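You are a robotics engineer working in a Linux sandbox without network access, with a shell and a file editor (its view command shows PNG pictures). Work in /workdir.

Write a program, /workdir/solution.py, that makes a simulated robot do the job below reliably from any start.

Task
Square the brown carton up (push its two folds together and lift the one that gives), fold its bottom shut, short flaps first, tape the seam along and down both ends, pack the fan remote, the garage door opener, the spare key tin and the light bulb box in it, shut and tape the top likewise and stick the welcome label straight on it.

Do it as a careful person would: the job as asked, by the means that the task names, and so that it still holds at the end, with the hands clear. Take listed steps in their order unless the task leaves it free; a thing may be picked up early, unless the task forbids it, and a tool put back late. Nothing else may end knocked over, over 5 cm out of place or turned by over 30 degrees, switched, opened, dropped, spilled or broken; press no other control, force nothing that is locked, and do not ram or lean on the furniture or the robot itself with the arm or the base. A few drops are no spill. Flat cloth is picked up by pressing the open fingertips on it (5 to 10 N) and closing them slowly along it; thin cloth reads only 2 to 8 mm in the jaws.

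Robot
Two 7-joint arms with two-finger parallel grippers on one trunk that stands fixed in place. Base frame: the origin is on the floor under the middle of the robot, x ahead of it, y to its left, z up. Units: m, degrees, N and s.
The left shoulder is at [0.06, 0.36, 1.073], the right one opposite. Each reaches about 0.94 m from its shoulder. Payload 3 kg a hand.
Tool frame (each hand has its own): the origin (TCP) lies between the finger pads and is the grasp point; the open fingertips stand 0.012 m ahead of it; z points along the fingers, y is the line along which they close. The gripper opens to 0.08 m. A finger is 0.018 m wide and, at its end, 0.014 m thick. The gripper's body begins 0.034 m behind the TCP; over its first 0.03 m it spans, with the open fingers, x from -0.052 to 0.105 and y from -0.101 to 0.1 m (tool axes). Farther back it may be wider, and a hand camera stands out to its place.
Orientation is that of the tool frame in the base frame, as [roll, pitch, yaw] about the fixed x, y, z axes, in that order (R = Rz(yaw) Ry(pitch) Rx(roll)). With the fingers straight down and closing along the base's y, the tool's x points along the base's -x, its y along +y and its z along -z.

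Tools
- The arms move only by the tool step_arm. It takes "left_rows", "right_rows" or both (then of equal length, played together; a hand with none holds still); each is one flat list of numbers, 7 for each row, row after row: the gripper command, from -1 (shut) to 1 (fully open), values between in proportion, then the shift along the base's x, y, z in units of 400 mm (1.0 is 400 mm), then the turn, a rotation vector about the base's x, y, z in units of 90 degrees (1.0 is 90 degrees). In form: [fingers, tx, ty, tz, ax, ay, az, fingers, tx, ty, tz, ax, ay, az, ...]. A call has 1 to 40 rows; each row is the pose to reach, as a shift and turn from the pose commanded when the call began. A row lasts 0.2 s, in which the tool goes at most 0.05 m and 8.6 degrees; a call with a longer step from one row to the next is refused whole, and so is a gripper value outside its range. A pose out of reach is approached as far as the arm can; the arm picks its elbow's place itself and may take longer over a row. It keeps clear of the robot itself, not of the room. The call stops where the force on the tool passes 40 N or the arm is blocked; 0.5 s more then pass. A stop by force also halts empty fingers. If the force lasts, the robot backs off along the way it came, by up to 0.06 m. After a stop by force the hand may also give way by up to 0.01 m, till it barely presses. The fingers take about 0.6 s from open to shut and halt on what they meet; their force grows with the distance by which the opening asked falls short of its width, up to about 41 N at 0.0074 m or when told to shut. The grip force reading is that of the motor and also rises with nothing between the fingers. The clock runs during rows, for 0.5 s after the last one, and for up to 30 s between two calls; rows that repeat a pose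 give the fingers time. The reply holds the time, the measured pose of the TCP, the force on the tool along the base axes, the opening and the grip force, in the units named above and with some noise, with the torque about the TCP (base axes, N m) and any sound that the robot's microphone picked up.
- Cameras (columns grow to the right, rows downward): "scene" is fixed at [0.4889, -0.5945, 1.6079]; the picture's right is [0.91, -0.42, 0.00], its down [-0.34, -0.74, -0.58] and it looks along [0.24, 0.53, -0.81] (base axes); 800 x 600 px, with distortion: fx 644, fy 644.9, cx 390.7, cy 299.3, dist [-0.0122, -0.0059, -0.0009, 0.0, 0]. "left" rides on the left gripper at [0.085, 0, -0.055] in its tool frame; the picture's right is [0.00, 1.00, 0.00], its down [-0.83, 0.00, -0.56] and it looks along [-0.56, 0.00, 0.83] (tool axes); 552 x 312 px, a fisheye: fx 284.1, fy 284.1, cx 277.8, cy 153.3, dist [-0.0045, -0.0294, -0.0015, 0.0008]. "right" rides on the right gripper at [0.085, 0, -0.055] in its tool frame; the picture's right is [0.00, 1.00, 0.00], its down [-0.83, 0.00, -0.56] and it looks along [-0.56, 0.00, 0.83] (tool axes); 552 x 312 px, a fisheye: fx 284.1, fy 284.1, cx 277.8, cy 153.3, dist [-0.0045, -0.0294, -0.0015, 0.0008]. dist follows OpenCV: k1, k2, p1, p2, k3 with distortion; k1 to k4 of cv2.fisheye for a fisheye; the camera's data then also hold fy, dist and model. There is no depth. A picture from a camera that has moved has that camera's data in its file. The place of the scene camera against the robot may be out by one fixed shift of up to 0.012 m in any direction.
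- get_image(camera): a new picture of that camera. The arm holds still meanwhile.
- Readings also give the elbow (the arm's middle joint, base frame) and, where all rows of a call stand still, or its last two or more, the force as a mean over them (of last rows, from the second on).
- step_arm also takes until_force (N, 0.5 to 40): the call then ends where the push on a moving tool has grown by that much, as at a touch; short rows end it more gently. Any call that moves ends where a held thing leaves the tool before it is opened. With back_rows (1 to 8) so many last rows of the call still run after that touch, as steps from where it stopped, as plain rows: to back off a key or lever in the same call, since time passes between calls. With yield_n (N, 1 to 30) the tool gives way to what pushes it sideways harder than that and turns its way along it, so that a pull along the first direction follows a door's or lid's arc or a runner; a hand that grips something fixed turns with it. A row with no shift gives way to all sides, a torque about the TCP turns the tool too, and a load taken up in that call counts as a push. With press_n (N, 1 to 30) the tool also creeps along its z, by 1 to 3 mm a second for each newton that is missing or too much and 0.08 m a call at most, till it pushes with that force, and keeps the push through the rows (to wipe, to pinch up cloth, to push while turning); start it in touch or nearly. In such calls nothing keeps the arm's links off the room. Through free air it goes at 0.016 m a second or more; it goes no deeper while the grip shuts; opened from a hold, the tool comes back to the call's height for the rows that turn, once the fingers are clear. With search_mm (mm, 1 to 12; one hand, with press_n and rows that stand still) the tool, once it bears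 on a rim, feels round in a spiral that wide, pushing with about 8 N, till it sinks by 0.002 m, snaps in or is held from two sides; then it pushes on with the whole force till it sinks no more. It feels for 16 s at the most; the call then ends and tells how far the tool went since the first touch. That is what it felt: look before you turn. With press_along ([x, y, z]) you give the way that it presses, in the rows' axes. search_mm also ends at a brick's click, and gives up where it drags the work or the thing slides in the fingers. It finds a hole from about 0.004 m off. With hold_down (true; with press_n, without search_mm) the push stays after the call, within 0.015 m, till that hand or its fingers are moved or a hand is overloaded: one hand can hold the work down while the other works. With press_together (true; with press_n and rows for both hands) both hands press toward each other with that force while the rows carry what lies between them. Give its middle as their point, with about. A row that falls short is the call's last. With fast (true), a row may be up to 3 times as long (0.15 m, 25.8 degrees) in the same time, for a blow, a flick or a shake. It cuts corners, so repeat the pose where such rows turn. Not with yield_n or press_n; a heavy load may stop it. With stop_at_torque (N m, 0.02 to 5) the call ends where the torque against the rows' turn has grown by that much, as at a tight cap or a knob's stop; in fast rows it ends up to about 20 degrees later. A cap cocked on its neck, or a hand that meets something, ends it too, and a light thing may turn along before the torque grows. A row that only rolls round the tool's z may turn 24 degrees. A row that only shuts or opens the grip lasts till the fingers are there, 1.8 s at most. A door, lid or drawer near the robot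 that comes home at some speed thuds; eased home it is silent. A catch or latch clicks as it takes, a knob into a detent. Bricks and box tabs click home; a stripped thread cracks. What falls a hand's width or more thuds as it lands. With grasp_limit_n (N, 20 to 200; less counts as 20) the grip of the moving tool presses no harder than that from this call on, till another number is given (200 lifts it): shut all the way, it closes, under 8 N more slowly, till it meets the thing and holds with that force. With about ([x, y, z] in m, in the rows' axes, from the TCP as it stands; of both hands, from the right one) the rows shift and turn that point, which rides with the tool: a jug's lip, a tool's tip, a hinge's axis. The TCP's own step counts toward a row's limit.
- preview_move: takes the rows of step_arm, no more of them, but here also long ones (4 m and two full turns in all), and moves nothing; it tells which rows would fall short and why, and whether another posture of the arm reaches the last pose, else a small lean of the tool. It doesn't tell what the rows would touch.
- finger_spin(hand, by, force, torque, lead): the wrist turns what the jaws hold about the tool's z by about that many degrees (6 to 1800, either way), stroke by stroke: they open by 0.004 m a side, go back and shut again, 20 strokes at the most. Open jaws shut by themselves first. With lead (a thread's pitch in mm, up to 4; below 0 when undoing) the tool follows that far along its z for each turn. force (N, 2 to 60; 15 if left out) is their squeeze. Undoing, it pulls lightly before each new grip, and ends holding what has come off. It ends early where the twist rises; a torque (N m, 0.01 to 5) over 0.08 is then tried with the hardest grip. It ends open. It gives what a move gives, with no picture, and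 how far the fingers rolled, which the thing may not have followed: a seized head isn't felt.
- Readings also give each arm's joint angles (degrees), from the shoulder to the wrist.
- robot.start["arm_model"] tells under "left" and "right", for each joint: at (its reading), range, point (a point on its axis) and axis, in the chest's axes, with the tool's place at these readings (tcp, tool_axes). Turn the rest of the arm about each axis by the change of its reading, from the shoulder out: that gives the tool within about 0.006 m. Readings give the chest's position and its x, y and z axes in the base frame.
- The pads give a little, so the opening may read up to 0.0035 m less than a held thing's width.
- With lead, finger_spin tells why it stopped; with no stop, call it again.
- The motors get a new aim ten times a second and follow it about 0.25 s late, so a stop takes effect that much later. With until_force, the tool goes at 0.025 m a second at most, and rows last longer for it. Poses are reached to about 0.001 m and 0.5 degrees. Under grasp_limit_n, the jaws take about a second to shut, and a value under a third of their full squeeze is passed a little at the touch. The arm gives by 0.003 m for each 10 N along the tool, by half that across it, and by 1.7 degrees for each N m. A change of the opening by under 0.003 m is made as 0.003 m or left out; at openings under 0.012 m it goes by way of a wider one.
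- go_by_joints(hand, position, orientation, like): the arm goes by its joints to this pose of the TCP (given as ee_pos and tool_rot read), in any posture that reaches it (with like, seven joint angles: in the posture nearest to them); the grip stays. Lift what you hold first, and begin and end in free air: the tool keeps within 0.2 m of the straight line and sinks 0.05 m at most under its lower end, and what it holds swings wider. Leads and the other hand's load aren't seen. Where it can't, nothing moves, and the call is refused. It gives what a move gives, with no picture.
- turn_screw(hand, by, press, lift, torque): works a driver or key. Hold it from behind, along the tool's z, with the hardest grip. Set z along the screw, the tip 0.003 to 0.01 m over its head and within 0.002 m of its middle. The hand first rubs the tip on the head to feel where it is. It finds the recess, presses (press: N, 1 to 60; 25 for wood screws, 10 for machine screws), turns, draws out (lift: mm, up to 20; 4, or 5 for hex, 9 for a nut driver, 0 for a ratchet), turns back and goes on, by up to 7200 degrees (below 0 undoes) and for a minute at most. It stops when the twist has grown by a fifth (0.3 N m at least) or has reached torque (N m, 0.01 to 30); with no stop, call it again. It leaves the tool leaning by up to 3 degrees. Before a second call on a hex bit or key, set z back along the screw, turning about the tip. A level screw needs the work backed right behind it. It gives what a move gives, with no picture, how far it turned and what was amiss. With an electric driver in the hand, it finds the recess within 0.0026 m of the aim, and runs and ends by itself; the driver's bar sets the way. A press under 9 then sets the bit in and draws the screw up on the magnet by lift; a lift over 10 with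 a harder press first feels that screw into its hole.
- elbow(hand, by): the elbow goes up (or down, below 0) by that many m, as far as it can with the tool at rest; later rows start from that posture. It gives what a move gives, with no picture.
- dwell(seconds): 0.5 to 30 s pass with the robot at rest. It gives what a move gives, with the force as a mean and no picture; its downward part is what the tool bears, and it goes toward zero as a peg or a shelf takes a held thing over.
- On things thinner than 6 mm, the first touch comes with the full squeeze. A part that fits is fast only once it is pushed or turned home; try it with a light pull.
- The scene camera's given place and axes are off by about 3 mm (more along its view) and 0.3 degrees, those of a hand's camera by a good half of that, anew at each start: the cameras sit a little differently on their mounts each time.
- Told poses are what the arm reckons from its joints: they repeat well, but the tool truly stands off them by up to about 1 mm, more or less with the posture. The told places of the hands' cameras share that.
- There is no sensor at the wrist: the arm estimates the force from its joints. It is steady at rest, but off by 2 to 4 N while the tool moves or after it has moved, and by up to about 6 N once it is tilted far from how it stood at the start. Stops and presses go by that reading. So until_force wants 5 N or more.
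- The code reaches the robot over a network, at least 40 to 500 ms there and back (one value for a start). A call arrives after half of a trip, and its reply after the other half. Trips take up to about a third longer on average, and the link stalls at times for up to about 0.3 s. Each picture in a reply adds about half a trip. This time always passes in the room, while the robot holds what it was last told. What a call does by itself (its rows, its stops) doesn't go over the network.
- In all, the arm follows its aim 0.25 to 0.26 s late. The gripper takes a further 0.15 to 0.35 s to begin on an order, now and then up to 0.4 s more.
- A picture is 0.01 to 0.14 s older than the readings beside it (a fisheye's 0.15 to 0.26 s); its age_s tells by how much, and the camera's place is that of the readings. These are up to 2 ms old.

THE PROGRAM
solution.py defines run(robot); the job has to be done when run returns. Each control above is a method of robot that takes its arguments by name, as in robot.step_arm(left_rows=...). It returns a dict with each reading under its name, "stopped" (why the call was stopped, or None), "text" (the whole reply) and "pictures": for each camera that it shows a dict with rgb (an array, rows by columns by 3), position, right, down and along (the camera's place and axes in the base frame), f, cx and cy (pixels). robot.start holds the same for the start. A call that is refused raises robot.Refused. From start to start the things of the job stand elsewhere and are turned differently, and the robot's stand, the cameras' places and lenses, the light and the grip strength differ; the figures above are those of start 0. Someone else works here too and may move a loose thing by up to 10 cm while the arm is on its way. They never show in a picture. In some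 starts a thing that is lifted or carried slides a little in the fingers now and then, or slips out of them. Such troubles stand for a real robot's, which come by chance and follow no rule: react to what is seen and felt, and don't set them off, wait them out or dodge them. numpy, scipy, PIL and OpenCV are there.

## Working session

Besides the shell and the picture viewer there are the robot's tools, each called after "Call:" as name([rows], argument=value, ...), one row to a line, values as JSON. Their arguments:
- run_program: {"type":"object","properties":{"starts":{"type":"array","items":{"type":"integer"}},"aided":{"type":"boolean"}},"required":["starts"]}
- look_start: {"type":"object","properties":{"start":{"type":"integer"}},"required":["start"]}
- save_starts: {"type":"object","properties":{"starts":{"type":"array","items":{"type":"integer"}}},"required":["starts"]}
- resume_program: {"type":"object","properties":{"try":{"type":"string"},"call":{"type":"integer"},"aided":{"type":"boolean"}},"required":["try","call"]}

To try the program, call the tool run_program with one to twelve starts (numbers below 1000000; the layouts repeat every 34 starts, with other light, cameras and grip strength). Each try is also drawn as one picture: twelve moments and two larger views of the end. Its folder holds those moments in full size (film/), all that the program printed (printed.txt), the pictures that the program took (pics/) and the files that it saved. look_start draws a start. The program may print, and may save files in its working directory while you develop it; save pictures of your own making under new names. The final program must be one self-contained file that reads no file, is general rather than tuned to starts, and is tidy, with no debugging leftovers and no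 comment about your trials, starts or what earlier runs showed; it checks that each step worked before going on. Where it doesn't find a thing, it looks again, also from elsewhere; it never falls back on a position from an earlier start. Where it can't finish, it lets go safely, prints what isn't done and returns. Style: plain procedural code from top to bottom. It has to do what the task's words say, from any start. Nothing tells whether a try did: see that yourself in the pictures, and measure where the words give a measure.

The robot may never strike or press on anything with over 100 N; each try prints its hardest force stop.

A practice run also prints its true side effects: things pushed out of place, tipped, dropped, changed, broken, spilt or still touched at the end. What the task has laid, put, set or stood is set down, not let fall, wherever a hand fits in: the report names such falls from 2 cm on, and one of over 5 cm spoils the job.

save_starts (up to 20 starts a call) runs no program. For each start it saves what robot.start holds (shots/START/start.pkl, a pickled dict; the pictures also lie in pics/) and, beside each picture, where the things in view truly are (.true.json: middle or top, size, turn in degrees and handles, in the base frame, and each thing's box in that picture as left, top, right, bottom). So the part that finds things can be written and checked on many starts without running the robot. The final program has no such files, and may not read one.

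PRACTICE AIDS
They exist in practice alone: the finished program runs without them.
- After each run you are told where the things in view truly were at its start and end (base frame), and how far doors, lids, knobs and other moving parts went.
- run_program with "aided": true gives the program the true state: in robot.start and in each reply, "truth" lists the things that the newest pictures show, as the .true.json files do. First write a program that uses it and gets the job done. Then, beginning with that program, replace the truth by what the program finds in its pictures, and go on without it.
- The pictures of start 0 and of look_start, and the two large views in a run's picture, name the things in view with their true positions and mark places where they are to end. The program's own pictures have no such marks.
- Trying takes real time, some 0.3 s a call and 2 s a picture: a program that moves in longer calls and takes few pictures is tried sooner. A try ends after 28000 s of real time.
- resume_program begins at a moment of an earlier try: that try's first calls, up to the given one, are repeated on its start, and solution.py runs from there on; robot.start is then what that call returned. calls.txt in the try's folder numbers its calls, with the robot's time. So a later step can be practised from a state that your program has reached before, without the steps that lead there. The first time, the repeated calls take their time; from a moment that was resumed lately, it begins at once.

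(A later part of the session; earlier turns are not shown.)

View /workdir/w/t.png

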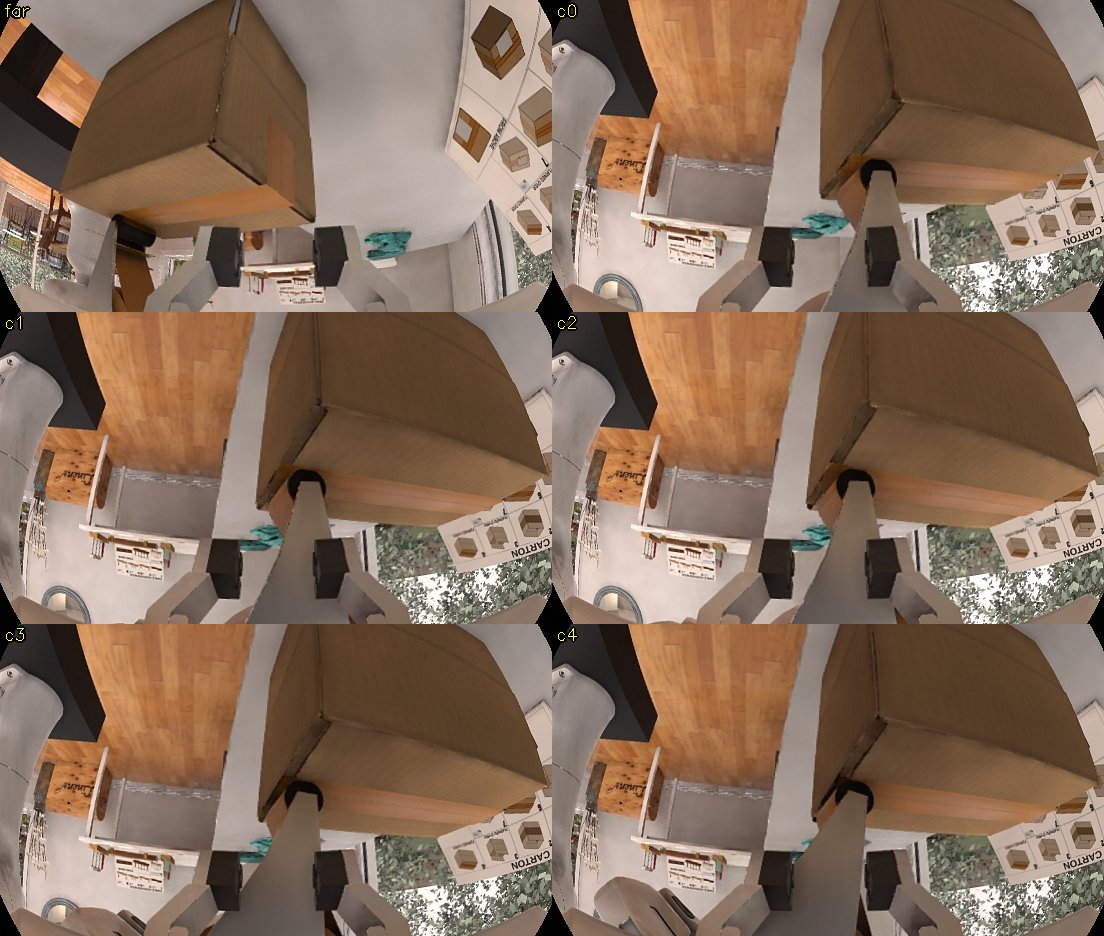

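```bash
cd /workdir; ls; ls w; cat w/lib0.py w/lib1.py; cat w/e1.py
```

```text
pics
runs
shots
solution.py
start0
w
b.png
dev.py
e1.py
e_long.py
e_prep.py
e_short.py
e_short2.py
geo.py
k1.py
kin.py
lib0.py
lib1.py
m0.png
m1.png
m2.png
mont.py
t.png
v.sh
import math, time, json, pickle
import numpy as np, cv2
from scipy.spatial.transform import Rotation as Rot, Slerp
A=np.array
class S: pass
def unit(v):
    v=np.asarray(v,float); return v/np.linalg.norm(v)
def frame(z,x):
    z=unit(z); x=np.asarray(x,float); x=unit(x-z*(x@z)); return np.column_stack([x,np.cross(z,x),z])
def rot(ax,deg): return Rot.from_rotvec(unit(ax)*math.radians(deg)).as_matrix()
def Rz(d): return rot([0,0,1],d)
def Ry(d): return rot([0,1,0],d)
def Rx(d): return rot([1,0,0],d)
DOWN=frame([0,0,-1],[-1,0,0])
def init(robot):
    S.robot=robot; S.r=robot.start; S.cmd={}; S.g={}; S.n=0
    for h in('left','right'):
        S.cmd[h]=pose(h); S.g[h]=-1 if S.r[h+'_finger_force']>8 else min(1,S.r[h+'_grip_width']/0.04-1)
def pose(h,r=None):
    r=r or S.r
    return A(r[h+'_ee_pos'],float),Rot.from_euler('xyz',r[h+'_tool_rot'],degrees=True).as_matrix()
def show(tag=''):
    r=S.r
    print(tag,'t',r['clock'],'STOP '+str(r['stopped']) if r['stopped'] else '',*[f"| {h[0]} {r[h+'_ee_pos']} {r[h+'_tool_rot']} F{r[h+'_force']} w{r[h+'_grip_width']} g{r[h+'_finger_force']}" for h in('left','right')])
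def path(left=None,right=None,step=0.04,turn=8.0,hold=0,**kw):
    """each of left/right: list of (p,R,g) waypoints, same length"""
    W={h:w for h,w in(('left',left),('right',right)) if w is not None}
    n=len(next(iter(W.values())))
    seq={h:[] for h in W}; cur={h:(*S.cmd[h],S.g[h]) for h in W}
    for i in range(n):
        tg={}
        m=1
        for h in W:
            p,R,g=W[h][i]
            p=cur[h][0] if p is None else A(p,float); R=cur[h][1] if R is None else R; g=cur[h][2] if g is None else g
            tg[h]=(p,R,g)
            m=max(m,math.ceil(np.linalg.norm(p-cur[h][0])/step-1e-6),math.ceil(np.degrees(Rot.from_matrix(R@cur[h][1].T).magnitude())/turn-1e-6))
        for h in W:
            p,R,g=tg[h]; rv=Rot.from_matrix(R@cur[h][1].T).as_rotvec()
            for k in range(1,m+1):
                seq[h].append((cur[h][0]+(p-cur[h][0])*k/m,Rot.from_rotvec(rv*k/m).as_matrix()@cur[h][1],g))
            cur[h]=tg[h]
    for h in W: seq[h]+=[seq[h][-1]]*hold
    N=len(seq[h]); i=0
    while i<N:
        j=min(N,i+40)
        for h in W:
            for k in range(i,j):
                if Rot.from_matrix(seq[h][k][1]@S.cmd[h][1].T).magnitude()>2.9: j=k;break
        args={}
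        for h in W:
            rows=[]
            for p,R,g in seq[h][i:j]:
                rows+=[float(g),*((p-S.cmd[h][0])/0.4),*(Rot.from_matrix(R@S.cmd[h][1].T).as_rotvec()/(math.pi/2))]
            args[h+'_rows']=[float(v) for v in rows]
        S.r=S.robot.step_arm(**args,**kw); S.n+=1
        for h in W:
            S.g[h]=seq[h][j-1][2]
            p,R=pose(h)
            if S.r['stopped'] or any(k in kw for k in('press_n','yield_n')) or np.linalg.norm(p-seq[h][j-1][0])>0.015:
                S.cmd[h]=(p,R)
            else: S.cmd[h]=seq[h][j-1][:2]
        if S.r['stopped']:
            print('   stopped:',S.r['stopped']); return False
        i=j
    return True
def go(h,p=None,R=None,g=None,**kw): return path(**{h:[(p,R,g)]},**kw)
def joints(h,p,R,like=None):
    kw={} if like is None else dict(like=[float(v) for v in like])
    S.r=S.robot.go_by_joints(hand=h,position=[float(v) for v in p],orientation=[float(v) for v in Rot.from_matrix(R).as_euler('xyz',degrees=True)],**kw)
    S.cmd[h]=pose(h)
def pic(c,name=None):
    S.r=S.robot.get_image(camera=c); P=S.r['pictures'][c]
    if name:
        cv2.imwrite(name+'.png',P['rgb'][...,::-1]); pickle.dump(P,open(name+'.pkl','wb'))
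    return P
def truth(r=None):
    t=(r or S.r).get('truth') or []
    if isinstance(t,dict): t=t.get('things',t)
    return {x['name']:x for x in t}
def aim(h,eye,target,up):
    """tool pose that puts the camera at eye looking at target; picture's up toward up"""
    al=unit(A(target,float)-A(eye,float)); dn=-A(up,float); dn=unit(dn-al*(dn@al))
    C=np.column_stack([np.cross(dn,al),dn,al])
    Ct=np.column_stack([[0,1,0],unit([-0.827,0,-0.562]),unit([-0.562,0,0.827])])
    R=C@Ct.T
    return A(eye,float)-R@A([0.085,0,-0.055]),R
UP=A([0,0,1.0]); TZ=0.74
def snap(name,c='scene'):
    pic(c,name); T=truth(); o=[]
    for k,v in T.items():
        if k.startswith('brown carton ') and 'now' in v: o.append(''.join(w[0] for w in k.split()[2:])+'=%g'%v['now'])
    if 'brown carton' in T: v=T['brown carton']; o.append(f"C{v['centre']} y{v['yaw']} t{v['tilt']}")
    print('  [%s]'%name,' '.join(sorted(o))); return T
def brief(tag=''):
    r=S.r
    print(tag,'t%.0f'%r['clock'],*[f"|{h[0]} {np.round(r[h+'_ee_pos'],3).tolist()} F{r[h+'_force']} w{r[h+'_grip_width']}" for h in('left','right')])
def extra():
    return [l for l in S.r['text'].split('\n') if not l.startswith(('left','right','chest','clock','stops so','taken'))]
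def rb(tag='',h='right'):
    r=S.r; print(tag,'t%.0f'%r['clock'],np.round(r[h+'_ee_pos'],3).tolist(),'F',r[h+'_force'],'w',r[h+'_grip_width'],*extra())
def swing_twist(R):
    z=R[:,2]; ax=np.cross(-UP,z); s=np.linalg.norm(ax)
    sw=ax/s*math.atan2(s,-z[2]) if s>1e-9 else np.zeros(3)
    M=Rot.from_rotvec(-sw).as_matrix()@R@DOWN.T
    return A([*sw,math.radians((math.degrees(math.atan2(M[1,0],M[0,0]))+255)%360-255)])
def from_swing_twist(v): return Rot.from_rotvec(v[:3]).as_matrix()@Rz(math.degrees(v[3]))@DOWN
def angle(R1,R2): return math.degrees(Rot.from_matrix(R1@R2.T).magnitude())
def blend(R1,R2):
    if angle(R1,R2)<25:
        rv=Rot.from_matrix(R2@R1.T).as_rotvec()
        return lambda t: Rot.from_rotvec(rv*t).as_matrix()@R1
    a,b=swing_twist(R1),swing_twist(R2)
    return lambda t: from_swing_twist(a+(b-a)*t)
def path(left=None,right=None,step=0.04,turn=8.0,hold=0,**kw):
    W={h:w for h,w in(('left',left),('right',right)) if w is not None}
    n=max(len(w) for w in W.values())
    seq={h:[] for h in W}; cur={h:(*S.cmd[h],S.g[h]) for h in W}
    for i in range(n):
        tg={}; m=1
        for h in W:
            p,R,g=W[h][min(i,len(W[h])-1)]
            p=cur[h][0] if p is None else A(p,float); R=cur[h][1] if R is None else R; g=cur[h][2] if g is None else g
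            b=blend(cur[h][1],R); tg[h]=(p,b,g)
            rate=max(angle(b(t),b(t+0.125)) for t in np.arange(8)/8)*8
            m=max(m,math.ceil(np.linalg.norm(p-cur[h][0])/step-1e-6),math.ceil(rate/turn-1e-6))
        for h in W:
            p,b,g=tg[h]
            seq[h]+=[(cur[h][0]+(p-cur[h][0])*k/m,b(k/m),g) for k in range(1,m+1)]
            cur[h]=seq[h][-1]
    for h in W: seq[h]+=[seq[h][-1]]*hold
    N=len(seq[h]); i=0
    while i<N:
        j=min(N,i+40)
        for h in W:
            j=next((k for k in range(i,j) if angle(seq[h][k][1],S.cmd[h][1])>165),j)
        args={h+'_rows':[float(v) for p,R,g in seq[h][i:j] for v in(g,*((p-S.cmd[h][0])/0.4),*(Rot.from_matrix(R@S.cmd[h][1].T).as_rotvec()/(math.pi/2)))] for h in W}
        S.r=S.robot.step_arm(**args,**kw); S.n+=1
        odd=[l for l in S.r['text'].split('\n') if l.strip() and not any(l.startswith(k+':') for k in S.r) and not l.startswith(('stops so','taken'))]
        if odd and 'as much as was asked' not in odd[0]: print('   !!',*[o[:260] for o in odd])
        for h in W:
            S.g[h]=seq[h][j-1][2]
            S.cmd[h]=pose(h) if S.r['stopped'] or any(k in kw for k in('press_n','yield_n')) else seq[h][j-1][:2]
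            p,R=pose(h)
            if not S.r['stopped'] and(np.linalg.norm(p-S.cmd[h][0])>0.016 or angle(R,S.cmd[h][1])>5): print('   off',h,(p-S.cmd[h][0]).round(3),round(angle(R,S.cmd[h][1])),S.r[h+'_joint angles'])
        if S.r['stopped']: return False
        i=j
    return True
def rb(tag='',h='right'):
    r=S.r; print(tag,'t%.0f'%r['clock'],np.round(r[h+'_ee_pos'],3).tolist(),'F',r[h+'_force'],'w',r[h+'_grip_width'])
def boxpose(T):
    v=T['brown carton']; e=Rz(v['yaw'])@[1,0,0]; n=-np.cross(UP,e)
    return A([*v['centre'][:2],0])-n*0.0815,e,n
ROLLER=A([-.1825,-.0335,0])
def gp(c,T,ang):
    R=frame(np.cross(T,UP),UP)@Rz(-ang); return c-R@ROLLER,R,None
def pic(c,name=None):
    S.rp=S.robot.get_image(camera=c); P=S.rp['pictures'][c]
    if name:
        cv2.imwrite(name+'.png',P['rgb'][...,::-1]); pickle.dump(P,open(name+'.pkl','wb'))
    return P
def truth(r=None):
    t=(r or S.rp).get('truth') or []
    if isinstance(t,dict): t=t.get('things',t)
    return {x['name']:x for x in t}
def roller():
    p,R=pose('right'); return (p+R@ROLLER).round(4)
def tb(tag):
    print(tag,roller(),'F',S.r['right_force'],'M',S.r['right_moment'],'LF',S.r['left_force'])
def run(robot):
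    init(robot); top=0.924; e=A([1.,0,0]); C=A([0.569,-0.198,0])
    p,R=aim('left',[0.77,-0.02,1.0],[0.68,-0.2,0.88],-UP)
    go('left',p,R); snap('far','left')
    p,R=aim('left',[0.41,-0.03,0.99],[0.45,-0.2,0.91],-UP)
    path(left=[([0.56,-0.02,1.0],None,None),(p,R,None)])
    for k,(x,z,a) in enumerate([(-0.1,0.007,30),(-0.112,0.007,30),(-0.117,0.005,30),(-0.117,0.005,38),(-0.117,0.005,46)]):
        go('right',*gp(C+e*x+UP*(top+z),-e,a),step=0.005,turn=4,hold=1); tb(k); pic('left',f'c{k}')
    snap('x','left')
```

```bash
cd /workdir; cat w/e_prep.py; echo ------; cat w/e_short2.py; echo -----; cat w/e_long.py; echo ----; cat w/v.sh; cat w/dev.py; cat w/kin.py; cat w/geo.py; ls runs
```

```text
def run(robot):
    init(robot)
    C,e,n=A([0.6135,-0.20,0]),A([1.,0,0]),A([0,-1.,0])
    G=A([0.691,-0.54,0.769]); Q=Rz(-2); gr=G+Q@[-0.04,-0.0175,0]
    R0=frame(e,UP)
    path(right=[(gr+UP*0.3,Q@DOWN,0.5),(gr+UP*0.06,None,None)])
    go('right',gr,step=0.02); go('right',g=-1); go('right',gr+UP*0.1); rb('gun')
    joints('left',C-e*0.2+UP*1.03+A([0,0.06,0]),R0,[60,35,10,110,-112,85,-45]); print(S.r['left_joint angles'],S.r['left_elbow'])
    for s,nm in((-n,'n'),(n,'f')):
        H=C-s*0.0815+UP*0.922-e*0.097
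        def P(f,out=0,g=None):
            Q=rot(np.cross(UP,s),f); return H+Q@UP*0.070-e*out,Q@R0,g
        path(left=[P(0,0.05,0.0),P(0)],step=0.025); go('left',g=-1); rb(0,'left')
        path(left=[P(f) for f in np.linspace(0,72,11)[1:]],hold=1); rb(72,'left')
        robot.dwell(seconds=4)
        path(left=[P(f) for f in(64,56,48,40)]); go('left',g=-0.5); path(left=[P(40,0.05)]); snap(f'{nm}r','left')
    R=frame(-UP*math.cos(0.5)+e*math.sin(0.5),e)
    T=C-e*0.01+UP*0.924
    path(left=[(C-e*0.15+UP*1.06,R,1.0),(T+UP*0.1-R[:,2]*0.012,R,1.0)]); snap('l0','left')
    go('left',T+UP*0.012-R[:,2]*0.012,step=0.015); go('left',g=-0.3); rb('l',"left")
    go('left',T-UP*0.002-R[:,2]*0.012,step=0.005,hold=2); rb('l',"left"); snap('l1','left'); snap('s1')
    go('right',[0.62,-0.52,1.1]); joints('right',*gp(C+e*0.03+UP*0.93+n*0.19,-e,0)[:2],[-10,35,10,90,80,90,60]); path(right=[gp(C+e*0.15+UP*0.90+n*0.06,-e,-5),gp(C+e*0.15+UP*0.874,-e,-10)]); rb('pre');print(S.r['right_joint angles']); snap('s2')
------
def flap_pose(H,s,n,f,r,th=55,ph=25,across=-0.01):
    t,p,fr=math.radians(th),math.radians(ph),math.radians(f)
    z=math.cos(t)*s-math.sin(t)*UP; yu=math.sin(t)*s+math.cos(t)*UP
    R=frame(z,math.cos(p)*n-math.sin(p)*yu)
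    d=math.sin(fr)*s+math.cos(fr)*UP; nf=-math.cos(fr)*s+math.sin(fr)*UP
    reach=0.009*abs(R[:,0]@nf)+0.014*abs(R[:,1]@nf)
    tip=H+r*d+nf*(0.002+reach)+n*across
    return tip-0.012*z,R,-1
def boxpose(T):
    v=T['brown carton']; e=Rz(v['yaw'])@[1,0,0]; n=-np.cross(UP,e)
    return A([*v['centre'][:2],0])-n*0.0815,e,n
def run(robot):
    init(robot)
    C=A([0.601,-0.1945,0]); e=Rz(-85)@[1,0,0]; n=-np.cross(UP,e)
    sd={'left':e,'right':-e}
    def fp(h,f,r=0.035,th=45,ph=27,up=0):
        s=sd[h]; p,R,g=flap_pose(C-s*0.112+UP*0.918,s,n,f,r,th,ph); return p+UP*up,R,g
    path(**{h:[fp(h,55,up=0.03),fp(h,55)] for h in sd})
    F=[70,85,100,115]
    path(**{h:[fp(h,f) for f in F] for h in sd},step=0.008)
    th=lambda f: np.interp(f,[115,170],[45,82])
    for h in sd:
        path(**{h:[fp(h,f,th=th(f)) for f in np.linspace(115,162,8)]},step=0.005,turn=5); robot.dwell(seconds=5); snap('a'+h,h)
        path(**{h:[fp(h,f,th=th(f)) for f in np.linspace(162,115,6)]},step=0.01)
    path(**{h:[fp(h,100),fp(h,85),fp(h,85,up=0.13)] for h in sd},step=0.02)
    C,e,n=boxpose(snap('end','right'))
    R=frame(-UP,n)
    path(left=[([0.5,0.15,1.12],DOWN,None)],right=[(S.cmd['right'][0]+[0,0,0.03],None,0.0)])
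    for s,nm in((-n,'n'),(n,'f')):
        H=C-s*0.0815+UP*0.922
        go('right',H+UP*0.13,R,0.0); go('right',H+UP*0.105)
        def P(f,i=0.002):
            fr=math.radians(f); return H+(0.082-i)*(math.sin(fr)*s+math.cos(fr)*UP)+UP*(0.012+0.00175*math.sin(fr))-s*0.003*math.sin(fr),R,None
        go('right',*P(0),step=0.005,hold=1); rb(0)
        for a,b in((0,20),(20,50),(50,88)):
            if not path(right=[P(f) for f in np.linspace(a,b,8)[1:]],hold=1): return
            rb(b); snap(f'{nm}{b}','right')
        robot.dwell(seconds=3)
        path(right=[P(f,-0.002) for f in(70,55,40)]+[(H+s*0.05+UP*0.13,None,None)],step=0.02); C,e,n=boxpose(snap(f'{nm}r','right'))
    go('right',[0.5,-0.42,1.12],DOWN)
    R=frame(-UP*math.cos(0.5)+e*math.sin(0.5),e)
    T=C-e*0.02+UP*0.924
    go('left',T+UP*0.12-R[:,2]*0.012,R,1.0); snap('l0','left')
    go('left',T+UP*0.02-R[:,2]*0.012,step=0.015); rb('l',"left")
    go('left',T+UP*0.002-R[:,2]*0.012,step=0.005,hold=2); rb('l',"left"); snap('l1','left'); snap('s1')
-----
def boxpose(T):
    v=T['brown carton']; e=Rz(v['yaw'])@[1,0,0]; n=-np.cross(UP,e)
    return A([*v['centre'][:2],0])-n*0.0815,e,n
def run(robot):
    init(robot)
    C,e,n=boxpose(snap('st','right'))
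    R0=frame(-e,UP)
    path(left=[([0.5,0.15,1.12],DOWN,None)],right=[(C+e*0.17+UP*1.06,None,0.0)])
    for s,nm in((-n,'n'),(n,'f')):
        H=C-s*0.0815+UP*0.922+e*0.097
        def P(f,out=0,g=None):
            Q=rot(np.cross(UP,s),f); return H+Q@UP*0.068+e*out,Q@R0,g
        path(right=[P(0,0.05,0.0),P(0)],step=0.025); go('right',g=-1); rb(0)
        for a,b in((0,20),(20,50),(50,75)):
            if not path(right=[P(f) for f in np.linspace(a,b,5)[1:]],hold=1): return
            rb(b); snap(f'{nm}{b}','right')
        robot.dwell(seconds=4)
        path(right=[P(f) for f in(67,60,52,45)]); go('right',g=-0.5); path(right=[P(45,0.05)]); C,e,n=boxpose(snap(f'{nm}r','right'))
    go('right',[0.5,-0.45,1.12])
    R=frame(-UP*math.cos(0.5)+e*math.sin(0.5),e)
    T=C-e*0.02+UP*0.924
    go('left',T+UP*0.12-R[:,2]*0.012,R,1.0); snap('l0','left')
    go('left',T+UP*0.02-R[:,2]*0.012,step=0.015); rb('l',"left")
    go('left',T+UP*0.003-R[:,2]*0.012,step=0.005,hold=2); rb('l',"left"); snap('l1','left'); snap('s1')
----
#!/bin/bash
# v.sh cols width names...  -> montage of pictures of the newest run
cd /workdir; d=$(ls -d runs/* | tail -1); echo $d; tail -1 $d/calls.txt; c=$1; w=$2; shift 2; rm -f w/t.png
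f=(); for n in "$@"; do [ -f $d/$n.png ] && f+=($d/$n.png); done
python w/mont.py w/t.png $c $w "${f[@]}"
import os
for f in('lib0','geo','kin'):
    p=f'/workdir/w/{f}.py'
    if os.path.exists(p): exec(open(p).read())
from mont import mont
def start(s): return pickle.load(open(f'/workdir/shots/{s}/start.pkl','rb'))
def tru(s):
    T={}
    for c in ['scene','left','right']:
        for t in json.load(open(f'/workdir/shots/{s}/pics/000_{c}.true.json'))['things']: T[t['name']]=t
    return T
def load(f):
    if f.endswith('.pkl'): return pickle.load(open(f,'rb'))
    P={k:(A(v) if isinstance(v,list) else v) for k,v in json.load(open(f[:-4]+'.json')).items()}
    P['rgb']=cv2.imread(f[:-4]+'.png')[...,::-1].copy(); return P
np.set_printoptions(precision=4,suppress=True,linewidth=160)
def margins(arm,L,n=12,seed=0):
    rng=np.random.default_rng(seed); best=None
    for k in range(n):
        q=rng.uniform(arm.lo,arm.hi)*.7+.15*(arm.lo+arm.hi) if k else arm.q0
        Q=[];ok=True
        for p,R,*_ in L:
            q,e=arm.ik(A(p,float),R,q,it=80); Q.append(q); ok&=e<2e-3
            if not ok: break
        if ok:
            Q=A(Q); m=np.degrees(np.minimum(Q-arm.lo,arm.hi-Q).min())
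            if k==0: print('   from home',round(m),np.degrees(Q[0]).round(),np.degrees(Q[-1]).round())
            if best is None or m>best[0]: best=(m,Q)
    print('   best     ',None if best is None else f"{round(best[0])} {np.degrees(best[1][0]).round()} {np.degrees(best[1][-1]).round()}")
def rodr(a,t):
    c,s=math.cos(t),math.sin(t); x,y,z=a; C=1-c
    return A([[c+x*x*C,x*y*C-z*s,x*z*C+y*s],[y*x*C+z*s,c+y*y*C,y*z*C-x*s],[z*x*C-y*s,z*y*C+x*s,c+z*z*C]])
class Arm:
    def __init__(s,st,h):
        m=st['arm_model'][h]; c=A(st['chest position']); s.h=h
        s.q0=np.radians(m['at']); s.lo,s.hi=np.radians(m['range']).T
        s.pt=A(m['point'])+c; s.ax=A([unit(a) for a in m['axis']]); s.tcp=A(m['tcp'])+c; s.R=A(m['tool_axes']).T
    def fk(s,q):
        R=np.eye(3); t=np.zeros(3); P=[];X=[]
        for i in range(7):
            P.append(R@s.pt[i]+t); X.append(R@s.ax[i])
            Ri=rodr(s.ax[i],q[i]-s.q0[i]); t=t+R@(s.pt[i]-Ri@s.pt[i]); R=R@Ri
        return R@s.tcp+t,R@s.R,A(P),A(X)
    def ik(s,p,R,q,it=60,margin=0.03):
        q=q.copy()
        for _ in range(it):
            p1,R1,P,X=s.fk(q)
            e=np.r_[p-p1,0.25*Rot.from_matrix(R@R1.T).as_rotvec()]
            n=np.linalg.norm(e)
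            if n<3e-4: break
            J=np.vstack([np.cross(X,p1-P).T,0.25*X.T]); w=np.ones(7)
            for _ in range(3):
                Jw=J*w; dq=Jw.T@np.linalg.solve(Jw@Jw.T+4e-4*np.eye(6),e*min(1,0.1/n))
                bad=((q<=s.lo+margin+1e-6)&(dq<0))|((q>=s.hi-margin-1e-6)&(dq>0))
                if not bad.any(): break
                w[bad]=0
            q=np.clip(q+dq*min(1,0.3/max(1e-9,abs(dq).max())),s.lo+margin,s.hi-margin)
        return q,n
def project(P,X):
    X=np.asarray(X,float); d=X-P['position']
    x,y,z=d@P['right'],d@P['down'],d@P['along']
    k=P['dist']
    if P['model']=='fisheye':
        r=np.hypot(x,y); t=np.arctan2(r,z); t2=t*t
        s=t*(1+t2*(k[0]+t2*(k[1]+t2*(k[2]+t2*k[3]))))/np.maximum(r,1e-9)
        u,v=x*s,y*s; bad=t>1.15
    else:
        zz=np.maximum(z,1e-6); a,b=x/zz,y/zz; r2=a*a+b*b; bad=(z<0.01)|(r2>1.2)
        r2=np.minimum(r2,1.2); s=1+r2*(k[0]+r2*(k[1]+r2*k[4]))
        u=a*s+2*k[2]*a*b+k[3]*(r2+2*a*a); v=b*s+k[2]*(r2+2*b*b)+2*k[3]*a*b
    uv=np.stack([P['cx']+P['f']*u,P['cy']+P['fy']*v],-1)
    return np.where(np.asarray(bad)[...,None],-1000.0,uv)
def rays(P,uv):
    uv=np.asarray(uv,float); u=(uv[...,0]-P['cx'])/P['f']; v=(uv[...,1]-P['cy'])/P['fy']; k=P['dist']
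    if P['model']=='fisheye':
        r=np.maximum(np.hypot(u,v),1e-9); t=r.copy()
        for _ in range(12):
            t2=t*t; t=r/(1+t2*(k[0]+t2*(k[1]+t2*(k[2]+t2*k[3]))))
        x,y,z=u/r*np.sin(t),v/r*np.sin(t),np.cos(t)
    else:
        x,y=u,v
        for _ in range(8):
            r2=x*x+y*y; s=1+r2*(k[0]+r2*(k[1]+r2*k[4]))
            x,y=(u-2*k[2]*x*y-k[3]*(r2+2*x*x))/s,(v-k[2]*(r2+2*y*y)-2*k[3]*x*y)/s
        z=np.ones_like(x)
    d=x[...,None]*P['right']+y[...,None]*P['down']+z[...,None]*P['along']
    return d/np.linalg.norm(d,axis=-1,keepdims=True)
def onplane(P,uv,z):
    d=rays(P,uv); return P['position']+d*((z-P['position'][2])/d[...,2])[...,None]
def warp(P,o,ex,ey,w,h,res):
    i,j=np.meshgrid(np.arange(w),np.arange(h))
    X=np.asarray(o,float)+res*(i[...,None]*np.asarray(ex,float)+j[...,None]*np.asarray(ey,float))
    uv=project(P,X).astype(np.float32)
    return cv2.remap(P['rgb'],uv[...,0],uv[...,1],cv2.INTER_LINEAR)
002_start1
004_start1
005_start1
006_start19
007_start19
008_start19
009_start19
010_start19
011_start19
012_start19
013_start19
014_start19
015_start19
016_start19
017_start19
018_start19
019_start19
020_start19
021_start19
022_start19
023_start19
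024_start19
025_start19
026_start19
027_start19
028_start19
029_start19
030_start19
031_start19
032_start19
```

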